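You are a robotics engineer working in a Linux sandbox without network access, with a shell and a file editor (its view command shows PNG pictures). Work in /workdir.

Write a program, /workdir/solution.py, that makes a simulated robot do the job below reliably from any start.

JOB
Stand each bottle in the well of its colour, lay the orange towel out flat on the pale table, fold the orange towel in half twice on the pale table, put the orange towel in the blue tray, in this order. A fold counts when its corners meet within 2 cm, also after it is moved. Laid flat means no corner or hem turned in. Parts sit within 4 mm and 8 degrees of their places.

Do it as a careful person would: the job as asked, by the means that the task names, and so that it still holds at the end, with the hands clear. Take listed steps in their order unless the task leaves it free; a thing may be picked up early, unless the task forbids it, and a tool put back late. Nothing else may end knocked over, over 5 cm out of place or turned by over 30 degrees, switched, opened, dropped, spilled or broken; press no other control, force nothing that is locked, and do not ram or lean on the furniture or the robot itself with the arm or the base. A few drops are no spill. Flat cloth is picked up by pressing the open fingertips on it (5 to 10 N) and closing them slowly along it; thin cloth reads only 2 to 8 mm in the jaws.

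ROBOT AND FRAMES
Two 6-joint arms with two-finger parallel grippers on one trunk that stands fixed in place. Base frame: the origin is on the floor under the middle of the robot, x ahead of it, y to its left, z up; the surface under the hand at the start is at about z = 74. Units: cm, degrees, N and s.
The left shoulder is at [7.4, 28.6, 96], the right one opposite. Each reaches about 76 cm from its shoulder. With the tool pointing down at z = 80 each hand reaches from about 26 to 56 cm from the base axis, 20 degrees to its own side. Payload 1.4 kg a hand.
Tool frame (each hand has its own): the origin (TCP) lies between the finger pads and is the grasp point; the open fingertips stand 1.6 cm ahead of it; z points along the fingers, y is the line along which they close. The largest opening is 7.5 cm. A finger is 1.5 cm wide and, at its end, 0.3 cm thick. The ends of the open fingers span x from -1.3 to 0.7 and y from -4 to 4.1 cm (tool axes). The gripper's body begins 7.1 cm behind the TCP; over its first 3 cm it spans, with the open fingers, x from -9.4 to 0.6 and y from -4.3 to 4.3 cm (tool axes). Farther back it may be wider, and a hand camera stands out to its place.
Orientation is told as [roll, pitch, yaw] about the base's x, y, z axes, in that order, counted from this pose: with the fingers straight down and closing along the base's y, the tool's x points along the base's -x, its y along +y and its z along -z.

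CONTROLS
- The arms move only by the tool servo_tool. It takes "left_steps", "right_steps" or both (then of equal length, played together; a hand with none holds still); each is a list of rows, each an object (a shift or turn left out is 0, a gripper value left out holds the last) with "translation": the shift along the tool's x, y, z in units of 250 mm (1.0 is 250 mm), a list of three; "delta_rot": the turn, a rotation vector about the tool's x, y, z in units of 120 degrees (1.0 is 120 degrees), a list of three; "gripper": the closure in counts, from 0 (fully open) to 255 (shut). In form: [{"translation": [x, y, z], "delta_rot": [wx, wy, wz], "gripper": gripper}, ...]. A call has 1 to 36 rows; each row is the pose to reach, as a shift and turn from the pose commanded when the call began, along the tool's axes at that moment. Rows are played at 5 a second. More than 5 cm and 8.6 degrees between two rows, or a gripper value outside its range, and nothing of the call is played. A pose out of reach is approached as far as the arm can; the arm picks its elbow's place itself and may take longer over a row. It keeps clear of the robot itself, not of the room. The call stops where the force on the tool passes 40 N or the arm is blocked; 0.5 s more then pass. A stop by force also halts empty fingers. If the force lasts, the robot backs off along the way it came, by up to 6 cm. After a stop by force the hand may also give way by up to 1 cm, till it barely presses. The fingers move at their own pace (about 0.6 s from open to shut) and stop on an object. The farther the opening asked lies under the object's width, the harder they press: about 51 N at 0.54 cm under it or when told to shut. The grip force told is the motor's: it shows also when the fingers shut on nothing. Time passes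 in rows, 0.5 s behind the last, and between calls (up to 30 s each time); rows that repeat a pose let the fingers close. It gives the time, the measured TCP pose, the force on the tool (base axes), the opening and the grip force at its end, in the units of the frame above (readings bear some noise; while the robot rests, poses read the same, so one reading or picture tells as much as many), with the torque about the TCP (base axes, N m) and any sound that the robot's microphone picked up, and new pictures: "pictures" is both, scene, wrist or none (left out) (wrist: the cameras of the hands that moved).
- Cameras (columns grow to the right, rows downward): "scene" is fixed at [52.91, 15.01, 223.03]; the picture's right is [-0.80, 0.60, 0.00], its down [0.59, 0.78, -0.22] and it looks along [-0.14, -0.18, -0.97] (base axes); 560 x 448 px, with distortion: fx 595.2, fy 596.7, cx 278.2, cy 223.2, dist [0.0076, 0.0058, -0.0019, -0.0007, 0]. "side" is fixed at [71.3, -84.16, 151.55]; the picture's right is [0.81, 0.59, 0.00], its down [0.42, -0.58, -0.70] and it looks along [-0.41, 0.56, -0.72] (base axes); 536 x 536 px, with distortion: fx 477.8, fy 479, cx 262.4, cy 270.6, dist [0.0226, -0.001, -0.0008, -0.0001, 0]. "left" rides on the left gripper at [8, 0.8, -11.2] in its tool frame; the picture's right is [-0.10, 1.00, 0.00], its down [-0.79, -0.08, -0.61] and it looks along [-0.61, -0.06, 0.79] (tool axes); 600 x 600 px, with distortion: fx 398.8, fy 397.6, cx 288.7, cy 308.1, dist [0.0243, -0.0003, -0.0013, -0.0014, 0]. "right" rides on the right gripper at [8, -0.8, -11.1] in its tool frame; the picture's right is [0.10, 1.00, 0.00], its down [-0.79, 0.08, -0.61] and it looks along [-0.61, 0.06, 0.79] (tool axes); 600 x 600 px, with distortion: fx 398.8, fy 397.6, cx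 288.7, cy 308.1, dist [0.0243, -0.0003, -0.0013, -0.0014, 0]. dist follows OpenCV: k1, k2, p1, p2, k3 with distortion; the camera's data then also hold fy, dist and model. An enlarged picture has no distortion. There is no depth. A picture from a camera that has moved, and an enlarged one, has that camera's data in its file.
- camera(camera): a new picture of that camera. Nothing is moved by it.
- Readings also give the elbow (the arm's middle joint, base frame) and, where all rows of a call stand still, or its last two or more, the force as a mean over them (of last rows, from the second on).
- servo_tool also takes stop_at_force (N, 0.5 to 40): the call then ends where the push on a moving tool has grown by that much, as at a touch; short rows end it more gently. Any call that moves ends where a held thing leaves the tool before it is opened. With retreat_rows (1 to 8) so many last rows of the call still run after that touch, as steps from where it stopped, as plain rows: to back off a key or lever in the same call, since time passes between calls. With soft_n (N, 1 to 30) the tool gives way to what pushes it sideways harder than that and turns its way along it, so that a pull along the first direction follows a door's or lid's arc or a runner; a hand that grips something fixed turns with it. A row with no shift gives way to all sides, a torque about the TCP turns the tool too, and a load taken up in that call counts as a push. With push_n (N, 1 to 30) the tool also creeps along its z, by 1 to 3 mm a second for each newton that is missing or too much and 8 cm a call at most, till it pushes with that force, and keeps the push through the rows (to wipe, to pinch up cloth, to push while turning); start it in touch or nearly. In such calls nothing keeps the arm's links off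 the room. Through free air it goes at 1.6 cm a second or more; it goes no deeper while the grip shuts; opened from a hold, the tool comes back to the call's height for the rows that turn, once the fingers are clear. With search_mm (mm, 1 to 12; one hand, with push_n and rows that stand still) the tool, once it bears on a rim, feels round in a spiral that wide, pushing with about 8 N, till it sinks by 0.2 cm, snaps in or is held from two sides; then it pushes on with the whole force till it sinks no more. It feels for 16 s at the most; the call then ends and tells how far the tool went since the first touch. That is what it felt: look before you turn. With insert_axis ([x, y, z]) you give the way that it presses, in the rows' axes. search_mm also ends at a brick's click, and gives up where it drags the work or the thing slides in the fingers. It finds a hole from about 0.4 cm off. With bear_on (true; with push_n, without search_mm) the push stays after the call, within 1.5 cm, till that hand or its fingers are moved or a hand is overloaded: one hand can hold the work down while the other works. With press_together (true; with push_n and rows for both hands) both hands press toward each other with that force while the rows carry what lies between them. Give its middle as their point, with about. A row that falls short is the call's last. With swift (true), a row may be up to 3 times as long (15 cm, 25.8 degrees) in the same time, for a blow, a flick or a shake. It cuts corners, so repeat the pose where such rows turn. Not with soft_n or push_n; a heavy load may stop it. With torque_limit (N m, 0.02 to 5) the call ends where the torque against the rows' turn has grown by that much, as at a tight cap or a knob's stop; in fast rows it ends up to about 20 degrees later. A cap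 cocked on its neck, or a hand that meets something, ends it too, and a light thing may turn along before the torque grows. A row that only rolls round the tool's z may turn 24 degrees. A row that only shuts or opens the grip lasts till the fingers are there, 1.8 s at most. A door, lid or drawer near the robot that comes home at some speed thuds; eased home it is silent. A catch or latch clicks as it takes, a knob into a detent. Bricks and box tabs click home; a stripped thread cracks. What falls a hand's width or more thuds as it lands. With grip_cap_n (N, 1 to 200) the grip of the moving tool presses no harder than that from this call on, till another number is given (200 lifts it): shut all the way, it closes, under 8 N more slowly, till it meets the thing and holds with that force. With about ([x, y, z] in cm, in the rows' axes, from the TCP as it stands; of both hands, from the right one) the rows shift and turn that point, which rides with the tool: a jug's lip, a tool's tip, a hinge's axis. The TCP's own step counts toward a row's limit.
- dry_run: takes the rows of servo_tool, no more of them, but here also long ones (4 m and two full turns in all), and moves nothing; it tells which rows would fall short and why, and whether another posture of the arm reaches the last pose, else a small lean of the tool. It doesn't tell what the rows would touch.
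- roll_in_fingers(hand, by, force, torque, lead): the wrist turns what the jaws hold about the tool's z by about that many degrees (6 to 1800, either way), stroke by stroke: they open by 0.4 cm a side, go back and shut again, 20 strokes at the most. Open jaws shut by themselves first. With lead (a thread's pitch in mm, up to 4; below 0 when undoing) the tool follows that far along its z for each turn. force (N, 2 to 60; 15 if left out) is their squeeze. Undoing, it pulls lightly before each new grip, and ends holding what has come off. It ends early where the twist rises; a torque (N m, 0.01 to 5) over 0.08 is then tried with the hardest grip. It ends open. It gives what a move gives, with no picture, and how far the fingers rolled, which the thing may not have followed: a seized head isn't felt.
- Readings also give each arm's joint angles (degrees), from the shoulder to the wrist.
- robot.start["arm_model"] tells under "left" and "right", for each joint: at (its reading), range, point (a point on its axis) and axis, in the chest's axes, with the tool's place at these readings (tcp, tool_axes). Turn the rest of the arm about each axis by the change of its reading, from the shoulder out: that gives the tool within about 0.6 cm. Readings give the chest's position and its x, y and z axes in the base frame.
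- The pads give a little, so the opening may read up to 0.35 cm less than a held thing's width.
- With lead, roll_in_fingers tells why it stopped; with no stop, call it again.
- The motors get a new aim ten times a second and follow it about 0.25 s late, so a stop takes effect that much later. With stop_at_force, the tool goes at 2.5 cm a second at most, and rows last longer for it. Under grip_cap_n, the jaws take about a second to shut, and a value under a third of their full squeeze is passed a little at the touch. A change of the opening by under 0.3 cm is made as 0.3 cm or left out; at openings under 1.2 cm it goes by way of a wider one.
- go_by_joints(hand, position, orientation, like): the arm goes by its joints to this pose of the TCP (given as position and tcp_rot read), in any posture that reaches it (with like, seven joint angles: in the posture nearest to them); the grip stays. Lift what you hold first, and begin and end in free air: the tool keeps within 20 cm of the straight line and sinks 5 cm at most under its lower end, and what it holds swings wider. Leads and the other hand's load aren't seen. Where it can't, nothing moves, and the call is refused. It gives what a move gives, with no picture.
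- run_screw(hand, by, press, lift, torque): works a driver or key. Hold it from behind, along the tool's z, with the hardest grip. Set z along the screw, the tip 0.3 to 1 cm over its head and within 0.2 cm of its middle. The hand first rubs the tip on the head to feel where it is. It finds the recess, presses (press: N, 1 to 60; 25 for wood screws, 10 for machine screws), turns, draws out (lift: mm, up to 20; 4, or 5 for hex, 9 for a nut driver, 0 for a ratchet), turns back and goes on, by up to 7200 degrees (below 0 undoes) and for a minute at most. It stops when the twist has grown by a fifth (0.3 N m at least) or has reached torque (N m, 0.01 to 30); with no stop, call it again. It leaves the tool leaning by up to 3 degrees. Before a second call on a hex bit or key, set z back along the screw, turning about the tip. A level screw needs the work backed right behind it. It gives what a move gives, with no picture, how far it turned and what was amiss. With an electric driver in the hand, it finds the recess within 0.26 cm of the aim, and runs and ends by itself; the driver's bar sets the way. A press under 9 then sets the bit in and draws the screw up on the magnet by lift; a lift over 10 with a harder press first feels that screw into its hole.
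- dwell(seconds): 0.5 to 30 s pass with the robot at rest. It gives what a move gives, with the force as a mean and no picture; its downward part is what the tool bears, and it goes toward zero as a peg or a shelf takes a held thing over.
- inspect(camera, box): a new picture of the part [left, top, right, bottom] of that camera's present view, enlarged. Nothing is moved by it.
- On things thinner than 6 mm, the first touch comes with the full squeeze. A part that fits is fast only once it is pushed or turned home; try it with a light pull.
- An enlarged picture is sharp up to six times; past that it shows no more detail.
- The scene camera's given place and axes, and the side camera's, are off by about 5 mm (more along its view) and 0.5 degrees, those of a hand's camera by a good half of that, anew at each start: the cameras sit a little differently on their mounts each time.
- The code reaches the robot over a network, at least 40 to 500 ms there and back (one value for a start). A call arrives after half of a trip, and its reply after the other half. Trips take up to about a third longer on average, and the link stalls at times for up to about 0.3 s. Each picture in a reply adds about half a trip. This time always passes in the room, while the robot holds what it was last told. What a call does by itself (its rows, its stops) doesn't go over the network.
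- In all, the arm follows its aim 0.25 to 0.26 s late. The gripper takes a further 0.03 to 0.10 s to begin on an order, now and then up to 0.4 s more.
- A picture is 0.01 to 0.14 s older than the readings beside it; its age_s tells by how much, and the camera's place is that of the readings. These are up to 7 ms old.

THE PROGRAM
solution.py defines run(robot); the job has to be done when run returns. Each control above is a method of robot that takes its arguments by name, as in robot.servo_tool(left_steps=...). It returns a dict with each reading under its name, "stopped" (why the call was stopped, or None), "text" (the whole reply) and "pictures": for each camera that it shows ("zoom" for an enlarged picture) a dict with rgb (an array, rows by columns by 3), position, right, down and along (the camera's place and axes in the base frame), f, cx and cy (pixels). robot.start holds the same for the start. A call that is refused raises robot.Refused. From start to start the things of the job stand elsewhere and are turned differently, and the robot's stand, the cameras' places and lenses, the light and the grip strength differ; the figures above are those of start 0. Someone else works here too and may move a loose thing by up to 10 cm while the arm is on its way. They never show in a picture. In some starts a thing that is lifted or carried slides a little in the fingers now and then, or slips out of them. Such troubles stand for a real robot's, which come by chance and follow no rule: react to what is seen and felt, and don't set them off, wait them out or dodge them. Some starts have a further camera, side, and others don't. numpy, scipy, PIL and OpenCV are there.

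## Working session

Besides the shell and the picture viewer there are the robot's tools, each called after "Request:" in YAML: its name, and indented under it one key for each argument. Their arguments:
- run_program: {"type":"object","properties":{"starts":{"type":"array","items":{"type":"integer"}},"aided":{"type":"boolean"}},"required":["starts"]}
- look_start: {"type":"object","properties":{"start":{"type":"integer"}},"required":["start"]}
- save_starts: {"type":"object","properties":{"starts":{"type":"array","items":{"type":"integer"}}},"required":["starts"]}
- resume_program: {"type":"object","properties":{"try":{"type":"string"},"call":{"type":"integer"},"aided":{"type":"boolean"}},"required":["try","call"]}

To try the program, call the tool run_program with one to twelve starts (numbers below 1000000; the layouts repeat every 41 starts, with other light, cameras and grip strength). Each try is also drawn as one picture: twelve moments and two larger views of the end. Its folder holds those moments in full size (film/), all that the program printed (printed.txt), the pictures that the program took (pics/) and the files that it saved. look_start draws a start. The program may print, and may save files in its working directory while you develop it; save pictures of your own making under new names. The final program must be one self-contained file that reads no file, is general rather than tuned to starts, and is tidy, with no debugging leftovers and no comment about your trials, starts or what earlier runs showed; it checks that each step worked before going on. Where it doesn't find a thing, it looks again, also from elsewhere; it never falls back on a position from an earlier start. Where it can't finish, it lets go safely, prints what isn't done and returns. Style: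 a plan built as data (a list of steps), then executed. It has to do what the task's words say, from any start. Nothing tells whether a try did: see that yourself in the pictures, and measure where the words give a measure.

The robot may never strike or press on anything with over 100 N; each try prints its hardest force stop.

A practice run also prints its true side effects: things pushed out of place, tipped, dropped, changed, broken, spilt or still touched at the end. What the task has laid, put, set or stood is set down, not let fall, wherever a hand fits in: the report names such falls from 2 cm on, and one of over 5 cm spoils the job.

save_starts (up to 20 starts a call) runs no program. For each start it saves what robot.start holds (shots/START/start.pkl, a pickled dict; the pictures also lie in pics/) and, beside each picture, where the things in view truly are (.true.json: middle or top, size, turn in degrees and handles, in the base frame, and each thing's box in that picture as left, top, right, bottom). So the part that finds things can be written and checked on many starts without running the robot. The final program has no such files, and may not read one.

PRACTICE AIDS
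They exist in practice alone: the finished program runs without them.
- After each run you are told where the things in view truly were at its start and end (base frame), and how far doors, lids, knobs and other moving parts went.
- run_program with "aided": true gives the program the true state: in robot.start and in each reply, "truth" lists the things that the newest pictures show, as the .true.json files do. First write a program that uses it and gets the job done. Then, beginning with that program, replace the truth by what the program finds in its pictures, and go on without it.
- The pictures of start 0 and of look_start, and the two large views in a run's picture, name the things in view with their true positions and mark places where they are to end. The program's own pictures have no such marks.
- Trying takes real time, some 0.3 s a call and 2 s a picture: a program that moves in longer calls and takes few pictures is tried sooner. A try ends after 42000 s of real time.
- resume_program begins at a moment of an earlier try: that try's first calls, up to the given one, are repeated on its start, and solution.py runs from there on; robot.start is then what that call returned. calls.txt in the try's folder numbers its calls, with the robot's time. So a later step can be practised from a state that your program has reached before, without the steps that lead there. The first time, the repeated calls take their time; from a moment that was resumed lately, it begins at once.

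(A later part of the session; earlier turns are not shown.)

View /workdir/viz/a.jpg

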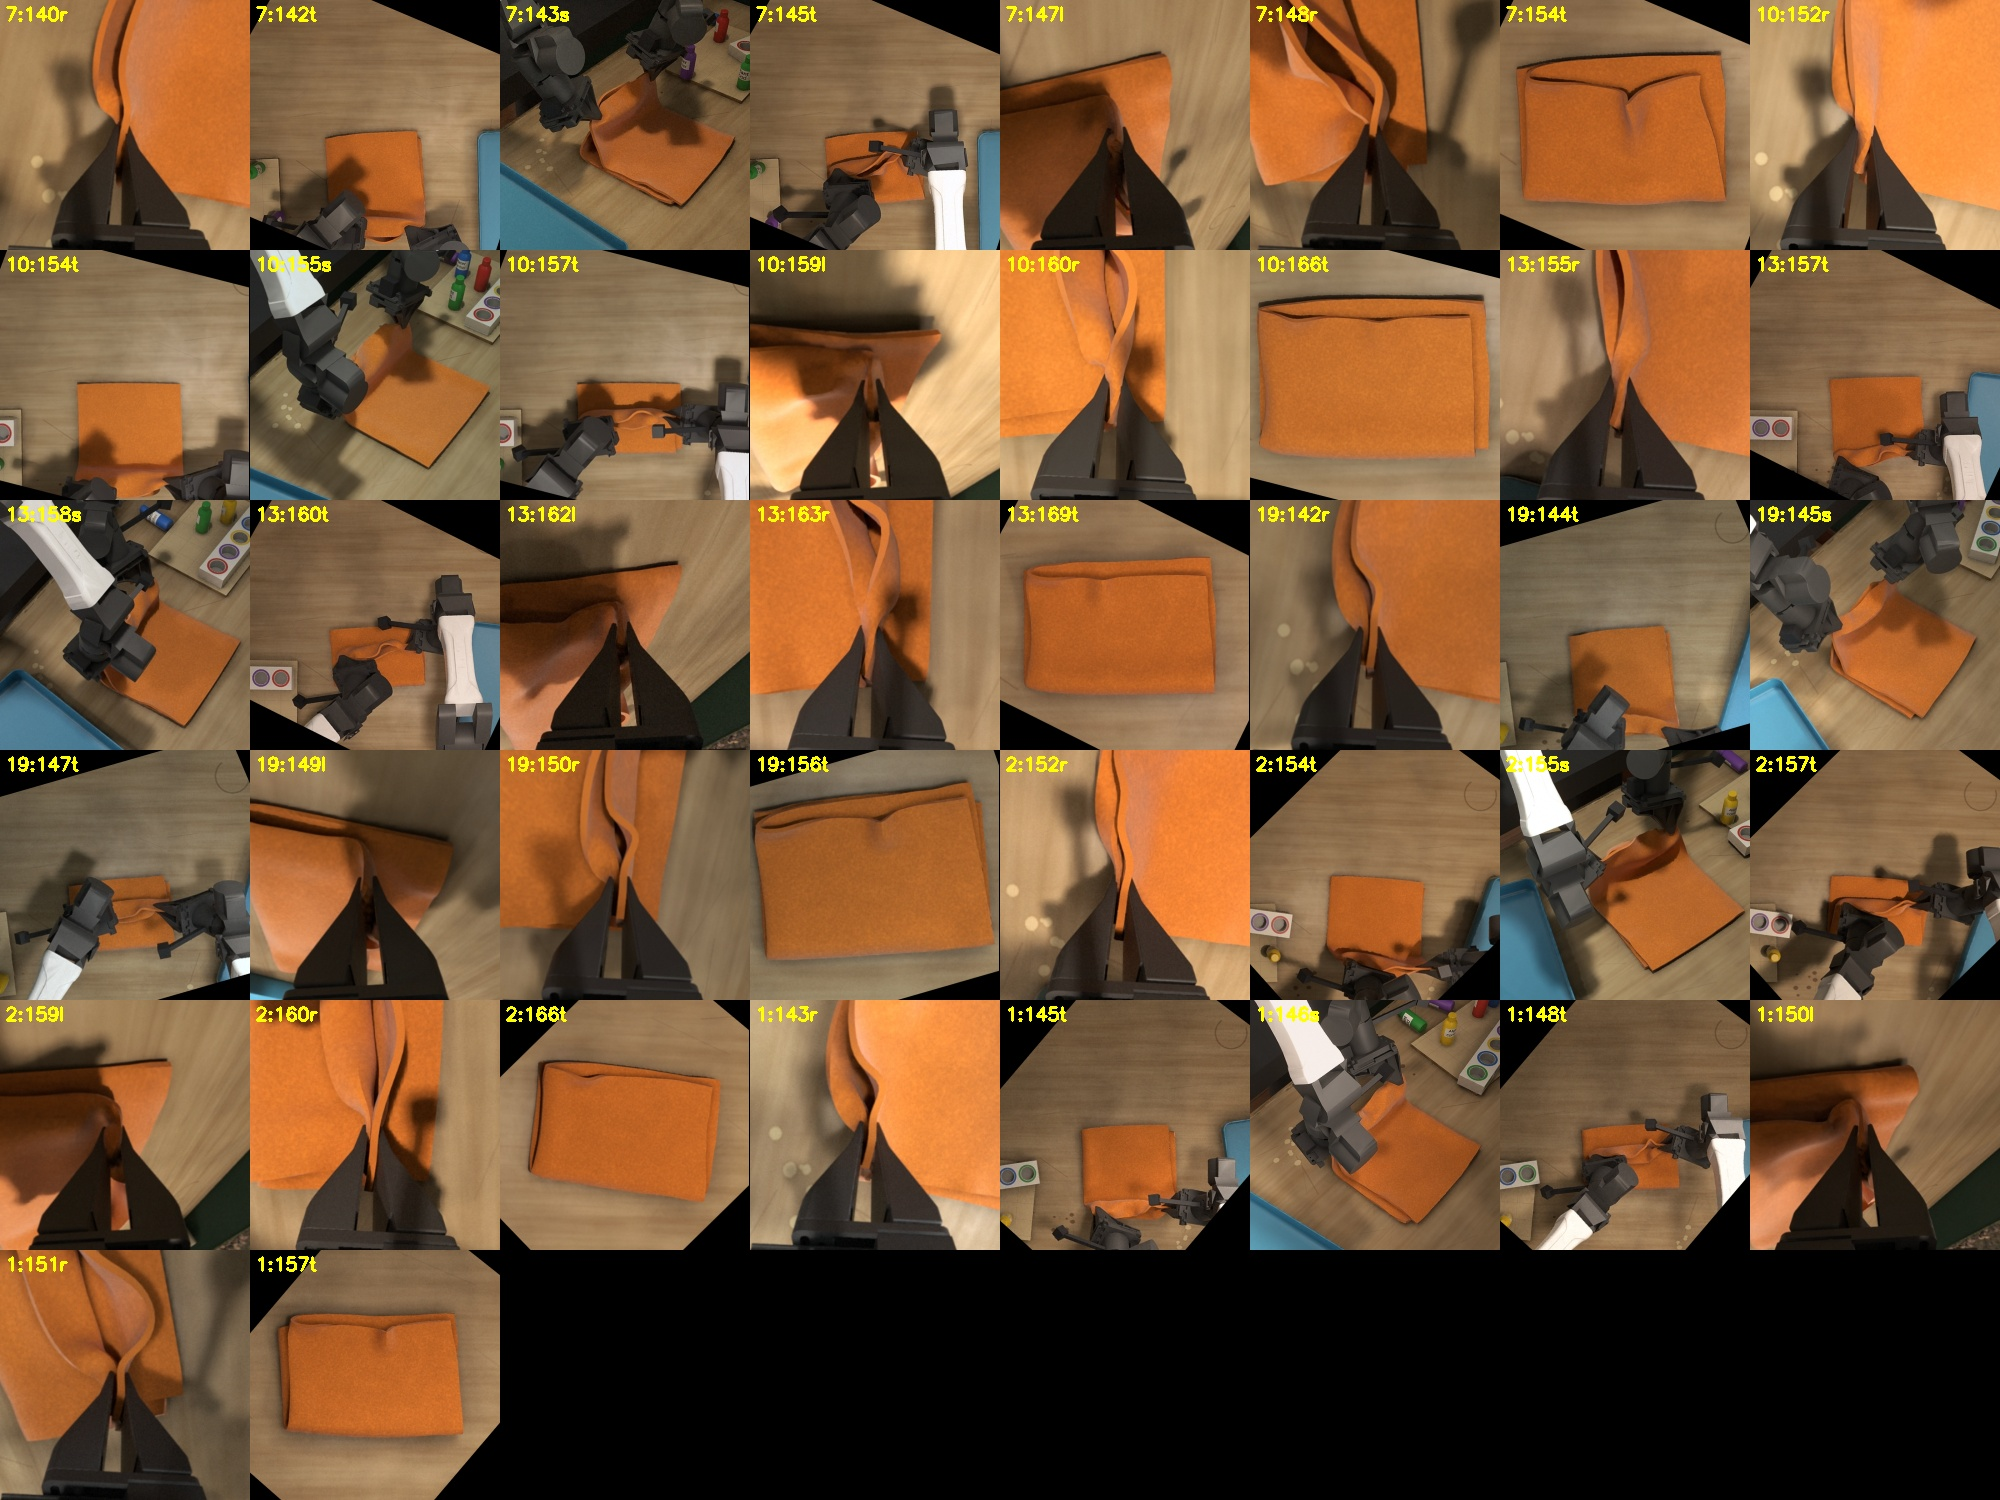

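```bash
cd /workdir; for x in 7:136:151 10:148:163 13:151:166; do IFS=: read s a b <<< "$x"; echo == $s; awk -v a=$a -v b=$b '{n=substr($1,2)+0} n>=a&&n<=b' runs/061_start$s/log.txt | grep -v "TRUE\|confirm" | sed 's/np.float64//g; s/array//g; s/{.push_n.*//; s/  */ /g' | cut -c1-210 ; grep -B30 "STEP fold the towel in half again" runs/061_start$s/log.txt | grep TOWEL | tail -1; done
```

```text
== 7
[136 273s] mv l tip [29.87 -6.08 74.5 ] err [ 0.18 -0.4 -0.12] 1.4 F [-3.9 1.4 8.8] w 0.74 
[137 277s] mv r tip [ 29.15 -19.97 74.63] err [-1.08 0.89 -0. ] 3.78 F [-3.3 -2.3 11.6] w 0.82 
[138 279s] mv l tip [29.86 -5.69 77.61] err [ 0. 0.38 -0.43] 0.64 F [-0.2 0.4 -1.3] w 0.74 
[138 279s] mv r tip [ 30.02 -20.61 77.29] err [ 0.81 -0.54 -0.78] 1.02 F [ 1.5 -0.8 -1.9] w 0.43 
[140 279s] carry [('l', ([31.19, -6.01, 80. ]), ([-15., 15., -0.])), ('r', ([ 31.76, -20.49, 80. ]), ([ 15., -30., 15.]))] 2.25
[140 279s] carry [('l', ([35.19, -5.85, 82.5 ]), ([-15., 15., 0.])), ('r', ([ 35.75, -20.34, 82.5 ]), ([ 15., -30., 15.]))] 2.05
[141 282s] mv l tip [35.39 -5.89 82.51] err [ 0.19 -0.04 0.02] 1.37 F [-2.9 4.8 -0.1] w 0.7 
[141 282s] mv r tip [ 35.42 -20.58 82.15] err [-0.35 -0.23 -0.34] 0.91 F [-2.4 0.4 0.3] w 0.41 
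[142 282s] far edge [29.51 0.43 0. ] 1.72 {'left': ([ 4.67, -3.59, 0.53]), 'right': ([3.42, 4.17, 0.63])}
[143 282s] carry [('l', ([39.58, -6.34, 84.5 ]), ([-15., 0., 0.])), ('r', ([ 42.18, -20.61, 84.5 ]), ([ 30., -30., 15.]))] 2.73
[143 282s] carry [('l', ([44.5 , -5.45, 82.5 ]), ([ 0., -30., -15.])), ('r', ([ 47.1 , -19.71, 82.5 ]), ([ 15., 15., -15.]))] 2.92
[143 282s] carry [('l', ([47.45, -4.91, 78.5 ]), ([ 0., -30., -15.])), ('r', ([ 50.05, -19.17, 78.5 ]), ([ 15., 15., -15.]))] 2.26
[144 287s] mv l tip [47.07 -4.93 78.57] err [-0.37 -0. 0.08] 1.38 F [-1.9 2.3 0. ] w 0.66 
[144 287s] mv r tip [ 50.19 -19.31 78.59] err [ 0.1 -0.12 0.09] 1.36 F [-5.4 -0.1 1.8] w 0.41 
[145 287s] crease 32 [0.81 0.69]
[145 287s] carry [('l', ([49.45, -4.77, 77.2 ]), ([ 0., -30., -15.])), ('r', ([ 52.04, -19.03, 77.2 ]), ([ 15., 15., -15.]))] 2.27
[146 288s] mv l tip [48.92 -4.79 77.14] err [-0.51 -0. -0.05] 1.35 F [-2.5 2. 0.6] w 0.66 
[146 288s] mv r tip [ 52.1 -19.25 77.29] err [ 0.03 -0.2 0.09] 1.23 F [-3.8 0. 0.5] w 0.41 
[149 291s] mv l tip [51.51 -4.55 78.56] err [-0.11 -0.11 0.13] 0.36 F [-1.3 1.9 -1.3] w 5.47 
[149 291s] mv r tip [ 53.67 -19.96 76.58] err [-0.06 -0.28 0.08] 0.72 F [-1.3 0.2 0.4] w 5.51 
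[150 295s] mv l tip [55.68 -3.3 82.09] err [-0.27 -0.11 -0.32] 0.71 F [ 0.5 -0.6 -1.5] w 5.47 
[150 295s] mv r tip [ 53.04 -20.58 79.97] err [ 0.03 -0.24 0.01] 0.61 F [ 6.3 -0.5 -0.7] w 5.51 
[151 296s] mv l tip [52.85 -3.44 87.9 ] err [-0.09 -0.22 -0.11] 0.64 F [ 1.6 -1.3 -0.6] w 5.47 
[151 296s] mv r tip [ 47.03 -20.41 87.84] err [ 0. -0.06 -0.16] 0.6 F [ 3.9 -0.6 0.6] w 5.51 
[130 261s] TOWEL area 678.19 at [ 40.51 -12.4 ] 4.0 sides [21.59 30.74 21.36 29.53] ragged 1.24 flaws [0.2, 3.9, 0.4, 1.0]
== 10
[148 294s] mv l tip [30.5 -4.53 74.69] err [-0.01 -0.35 0.19] 0.47 F [-2.1 0.3 7.9] w 0.67 
[149 298s] mv r tip [ 30.44 -19.78 74.48] err [-0.5 0.75 -0.18] 4.18 F [-3.1 -0.2 7.5] w 0.81 
[150 299s] mv l tip [30.59 -4.32 77.45] err [ 0.08 0.2 -0.73] 0.28 F [-0.4 -0.2 -2.3] w 0.64 
[150 299s] mv r tip [ 30.89 -20.46 77.23] err [ 0.4 -0.59 -0.71] 1.18 F [-0.1 0.2 -1.2] w 0.81 
[152 299s] carry [('l', ([31.99, -4.49, 80. ]), ([-15., -0., 0.])), ('r', ([ 32.48, -20.37, 80. ]), ([30., 0., -0.]))] 1.91
[152 299s] carry [('l', ([35.99, -4.36, 82.5 ]), ([-15., 0., 0.])), ('r', ([ 36.48, -20.25, 82.5 ]), ([30., 0., 0.]))] 2.07
[153 301s] mv l tip [36.2 -4.25 82.87] err [0.21 0.11 0.37] 1.07 F [-2.9 2.2 -0.1] w 0.64 
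[153 301s] mv r tip [ 36.56 -20.42 82.38] err [ 0.06 -0.14 -0.11] 1.21 F [-2. 0.5 -0.9] w 0.78 
[154 301s] far edge [29.24 -0.59 0. ] -1.75 {'left': ([ 4.52, -3.36, 0.68]), 'right': ([3.98, 4. , 0.48])}
[155 301s] carry [('l', ([40.66, -4.5 , 84.5 ]), ([-15., -15., -0.])), ('r', ([ 41.54, -20.37, 84.5 ]), ([30., -0., -0.]))] 2.09
[155 301s] carry [('l', ([45.65, -4.22, 82.5 ]), ([-15., -15., -0.])), ('r', ([ 46.53, -20.09, 82.5 ]), ([30., 0., 0.]))] 2.05
[155 301s] carry [('l', ([48.64, -4.05, 78.5 ]), ([-15., -15., 0.])), ('r', ([ 49.53, -19.92, 78.5 ]), ([30., -0., -0.]))] 2.02
[156 304s] mv l tip [48.59 -4.04 78.69] err [-0.04 0.01 0.19] 1.16 F [-4.7 4.8 0.7] w 0.64 
[156 304s] mv r tip [ 49.63 -20.13 78.48] err [ 0.08 -0.19 -0.01] 0.94 F [-3.6 0.4 0.7] w 0.75 
[157 304s] crease 45 [-0.26 -0.37]
[157 304s] carry [('l', ([50.64, -4.05, 77.2 ]), ([-15., -15., 0.])), ('r', ([ 51.53, -19.92, 77.2 ]), ([30., 0., -0.]))] 2.01
[158 306s] mv l tip [50.64 -4.1 77.53] err [ 0.01 -0.05 0.34] 0.9 F [ 0.6 -0.9 -0.4] w 0.64 
[158 306s] mv r tip [ 51.63 -20.14 77.18] err [ 0.09 -0.2 -0.02] 1.05 F [-4.2 0. 0.1] w 0.75 
[161 308s] mv l tip [53. -3.32 78.07] err [0. 0.01 0.43] 0.19 F [-5.2 3.1 -1.2] w 5.54 
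[161 308s] mv r tip [ 54.15 -20.45 77.02] err [ 0.13 -0.17 0.01] 0.74 F [-4. 0.6 1.2] w 5.54 
[162 312s] mv l tip [55.58 -1.06 81.42] err [0.08 0.07 0.14] 0.24 F [ 0.8 -1.7 -0.7] w 5.54 
[162 312s] mv r tip [ 58.38 -21.32 80.86] err [-0.04 -0.11 -0.14] 0.7 F [ 0.6 -0.9 -1.6] w 5.54 
[163 313s] mv l tip [52.39 2. 88.37] err [-0.09 0.12 0.37] 0.33 F [ 5.6 -4.1 0.7] w 5.54 
[163 313s] mv r tip [ 55.42 -21.21 87.89] err [ 0. 0. -0.1] 0.72 F [ 4.1 -0.7 0.3] w 5.54 
[142 282s] TOWEL area 680.71 at [ 41.04 -12.31] 1.19 sides [22.59 29.38 22.43 29.83] ragged 0.62 flaws [0.7, 0.1, 0.2, 0.2]
== 13
[151 286s] mv l tip [30.7 -5.34 75.24] err [ 0.13 -0.69 0.55] 2.14 F [-2. 1.1 10.3] w 0.63 
[152 290s] mv r tip [ 30.64 -19.58 74.55] err [-0.59 0.63 -0.05] 2.85 F [-3.6 -1.7 9.1] w 0.72 
[153 291s] mv l tip [30.65 -4.62 77.99] err [-0.04 0.69 -0.73] 0.55 F [ 0.5 0. -0.2] w 0.63 
[153 291s] mv r tip [ 31.25 -20.13 77.46] err [ 0.57 -0.51 -0.58] 0.84 F [ 1.7 0.1 -1.3] w 0.72 
[155 291s] carry [('l', ([32.12, -4.95, 80. ]), ([ 0., -30., -15.])), ('r', ([ 32.75, -19.82, 80. ]), ([ 15., 15., -15.]))] 2.3
[155 291s] carry [('l', ([36.11, -4.78, 82.5 ]), ([ 0., -30., -15.])), ('r', ([ 36.75, -19.64, 82.5 ]), ([ 15., 15., -15.]))] 2.03
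[156 294s] mv l tip [35.93 -4.58 82.54] err [-0.18 0.19 0.05] 0.67 F [-1.8 3. 0.3] w 0.6 
[156 294s] mv r tip [ 36.71 -19.74 82.47] err [-0.04 -0.08 -0.02] 0.89 F [-2. 1.2 0.4] w 0.69 
[157 294s] far edge [29.12 -0.33 0. ] -0.57 {'left': ([ 4.57, -3.85, 1.24]), 'right': ([3.91, 3.85, 0.55])}
[158 294s] carry [('l', ([40.45, -5.34, 84.5 ]), ([ 0., -30., -15.])), ('r', ([ 41.94, -20.14, 84.5 ]), ([ 15., 15., -15.]))] 2.07
[158 294s] carry [('l', ([45.43, -4.84, 82.5 ]), ([ 0., -30., -15.])), ('r', ([ 46.92, -19.64, 82.5 ]), ([ 15., 15., -15.]))] 2.09
[158 294s] carry [('l', ([48.41, -4.54, 78.5 ]), ([ 0., -45., 0.])), ('r', ([ 49.9 , -19.34, 78.5 ]), ([15., 15., 0.]))] 2.45
[159 296s] mv l tip [48.18 -4.45 78.56] err [-0.21 0.09 0.08] 1.67 F [-1. 3.3 2.2] w 0.6 
[159 296s] mv r tip [ 50.02 -19.52 78.52] err [ 0.12 -0.17 0.03] 1.09 F [-6.2 -0.7 -0.8] w 0.69 
[160 296s] crease 17 [-0.88 -0.9 ]
[160 296s] carry [('l', ([50.41, -4.47, 77.2 ]), ([-15., -30., -0.])), ('r', ([ 51.9 , -19.28, 77.2 ]), ([30., 0., 0.]))] 2.75
[161 298s] mv l tip [50.53 -4.19 77.42] err [0.12 0.27 0.22] 0.73 F [-0.5 0.9 -0.7] w 0.6 
[161 298s] mv r tip [ 51.61 -19.54 77.03] err [-0.27 -0.25 -0.17] 1.49 F [ 1.6 -0.6 0.7] w 0.69 
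[164 300s] mv l tip [52.53 -3.36 78.34] err [0.01 0.2 0.16] 0.55 F [-1.1 0.8 -0.3] w 5.46 
[164 300s] mv r tip [ 54.41 -19.77 77.06] err [ 0.03 -0.24 0.01] 0.77 F [-4.9 1.2 0.5] w 5.55 
[165 304s] mv l tip [56.87 -2.33 82.22] err [-0.01 0.15 0.04] 0.44 F [ 3.8 -3.1 -0.7] w 5.46 
[165 304s] mv r tip [ 58.41 -20.48 80.89] err [-0.04 -0.18 -0.17] 0.78 F [ 7.8 -0.3 -0.4] w 5.55 
[166 305s] mv l tip [56.79 -2.25 87.88] err [-0.09 0.22 -0.12] 0.43 F [-3.1 2.8 -0.5] w 5.46 
[166 305s] mv r tip [ 55.43 -20.35 87.83] err [-0.01 -0.04 -0.16] 0.82 F [ 6.8 -1.1 0.1] w 5.55 
[145 275s] TOWEL area 661.65 at [ 41.03 -12.16] 2.01 sides [21.91 29.1  22.36 29.3 ] ragged 0.52 flaws [0.5, 0.4, 0.5, 0.4]
```

```bash
cd /workdir
python3 dev/s2.py 10 200 063_start11:159:199 063_start8:180:223 063_start3:160:200 063_start9:188:230
```

```text
60
```

View /workdir/viz/a.jpg

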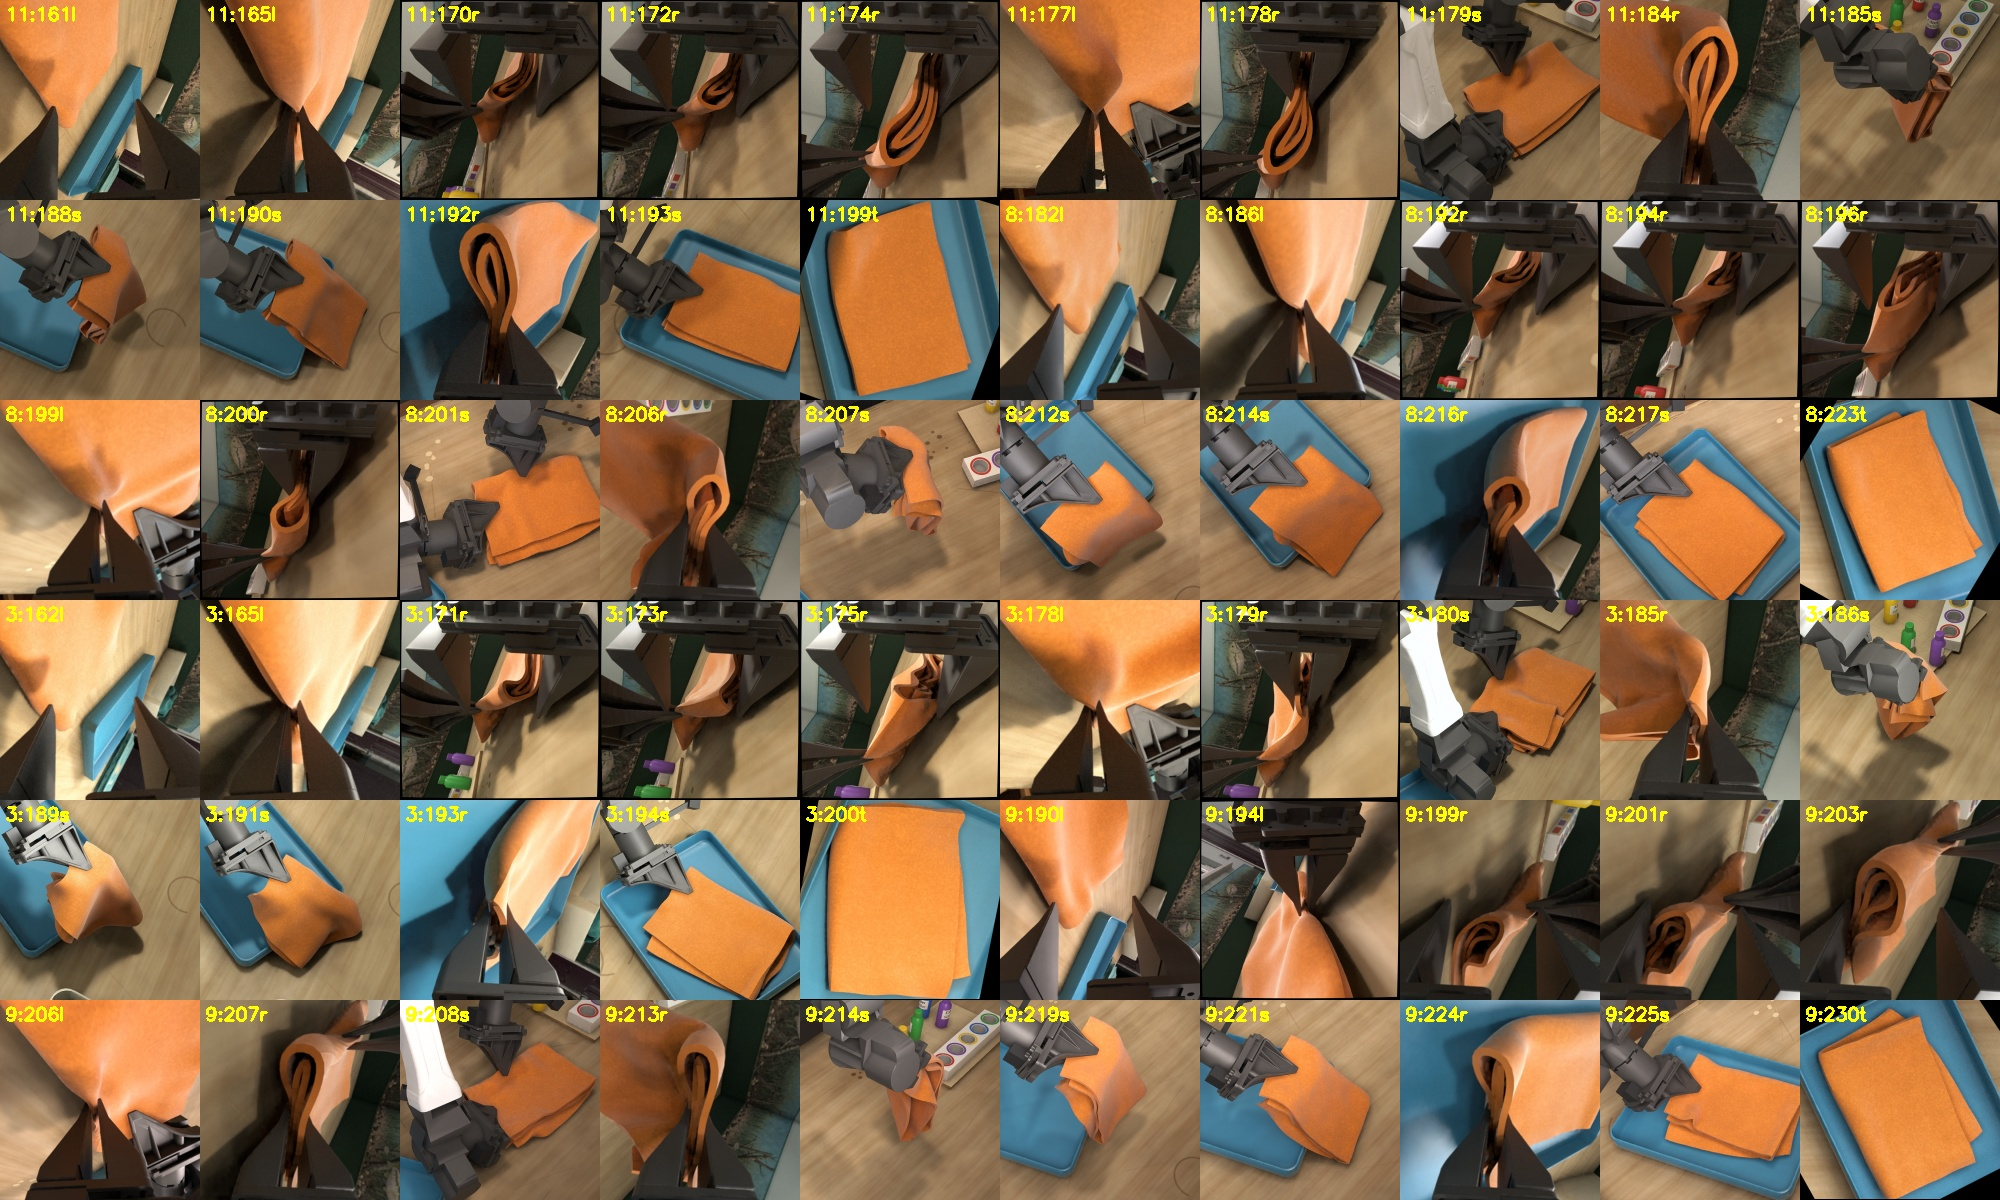

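```bash
cd /workdir; ls; ls src src_bak062 src_bak063 dev | head -150; wc -l src/*.py
```

```text
dev
pics
runs
shots
solution.py
src
src_bak050
src_bak055
src_bak056
src_bak058
src_bak059
src_bak060
src_bak061
src_bak062
src_bak063
start0
viz
dev:
a.py
b1.py
build.py
c1.py
c2.py
c3.py
cal.pkl
col.py
common.py
dry.py
dry2.py
dry3.py
dry4.py
dry5.py
ed.py
f1.py
f2.py
f3.py
f4.py
f5.py
f7.py
f8.py
fake.py
g.py
g2.py
g3.py
g4.py
h1.py
h2.py
h3.py
h4.py
h5.py
h6.py
k.sh
kin.py
l.sh
last.sh
lg.sh
m.py
mkres.py
mv.py
s.py
s1.py
s2.py
sn.sh
sol.py
solution_063.py
v.py
w.sh
w1.py
x1.py
x2.py
x3.py
x4.py
x5.py
x6.py
x7.py
y1.py
z1.py
z2.py
z3.py

src:
all.py
dbg.py
e1.py
e2.py
e3.py
lib0.py
old_p6.py
p1_base.py
p2_reach.py
p3_calibrate.py
p4_see.py
p5_bottles.py
p6_towel_see.py
p7_cloth.py
p8_towel.py
p9_job.py
res.py
t1.py
t10.py
t11.py
t12.py
t13.py
t14.py
t15.py
t16.py
t17.py
t18.py
t19.py
t2.py
t20.py
t21.py
t22.py
t23.py
t24.py
t25.py
t26.py
t27.py
t28.py
t29.py
t3.py
t30.py
t4.py
t5.py
t6.py
t7.py
t8.py
t9.py
tb.py
tcommon.py
tfold.py
tt.py
tv.py

src_bak062:
all.py
dbg.py
e1.py
e2.py
e3.py
lib0.py
old_p6.py
p1_base.py
p2_reach.py
p3_calibrate.py
p4_see.py
p5_bottles.py
p6_towel_see.py
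p7_cloth.py
p8_towel.py
p9_job.py
res.py
t1.py
t10.py
t11.py
t12.py
t13.py
t14.py
t15.py
t16.py
t17.py
t18.py
t19.py
t2.py
t20.py
t21.py
t22.py
     1 src/all.py
    77 src/dbg.py
    22 src/e1.py
    22 src/e2.py
    26 src/e3.py
    74 src/lib0.py
   105 src/old_p6.py
   516 src/p1_base.py
   190 src/p2_reach.py
   150 src/p3_calibrate.py
   289 src/p4_see.py
   332 src/p5_bottles.py
    89 src/p6_towel_see.py
   197 src/p7_cloth.py
   705 src/p8_towel.py
    85 src/p9_job.py
    13 src/res.py
    57 src/t1.py
    14 src/t10.py
    11 src/t11.py
    23 src/t12.py
    29 src/t13.py
     5 src/t14.py
     9 src/t15.py
    19 src/t16.py
     7 src/t17.py
     5 src/t18.py
     5 src/t19.py
    27 src/t2.py
    30 src/t20.py
    26 src/t21.py
    42 src/t22.py
    40 src/t23.py
    38 src/t24.py
    21 src/t25.py
    19 src/t26.py
    19 src/t27.py
    22 src/t28.py
     5 src/t29.py
    40 src/t3.py
    15 src/t30.py
    42 src/t4.py
    40 src/t5.py
    35 src/t6.py
    37 src/t7.py
    19 src/t8.py
    15 src/t9.py
     2 src/tb.py
    29 src/tcommon.py
    30 src/tfold.py
     2 src/tt.py
     8 src/tv.py
  3680 total
```

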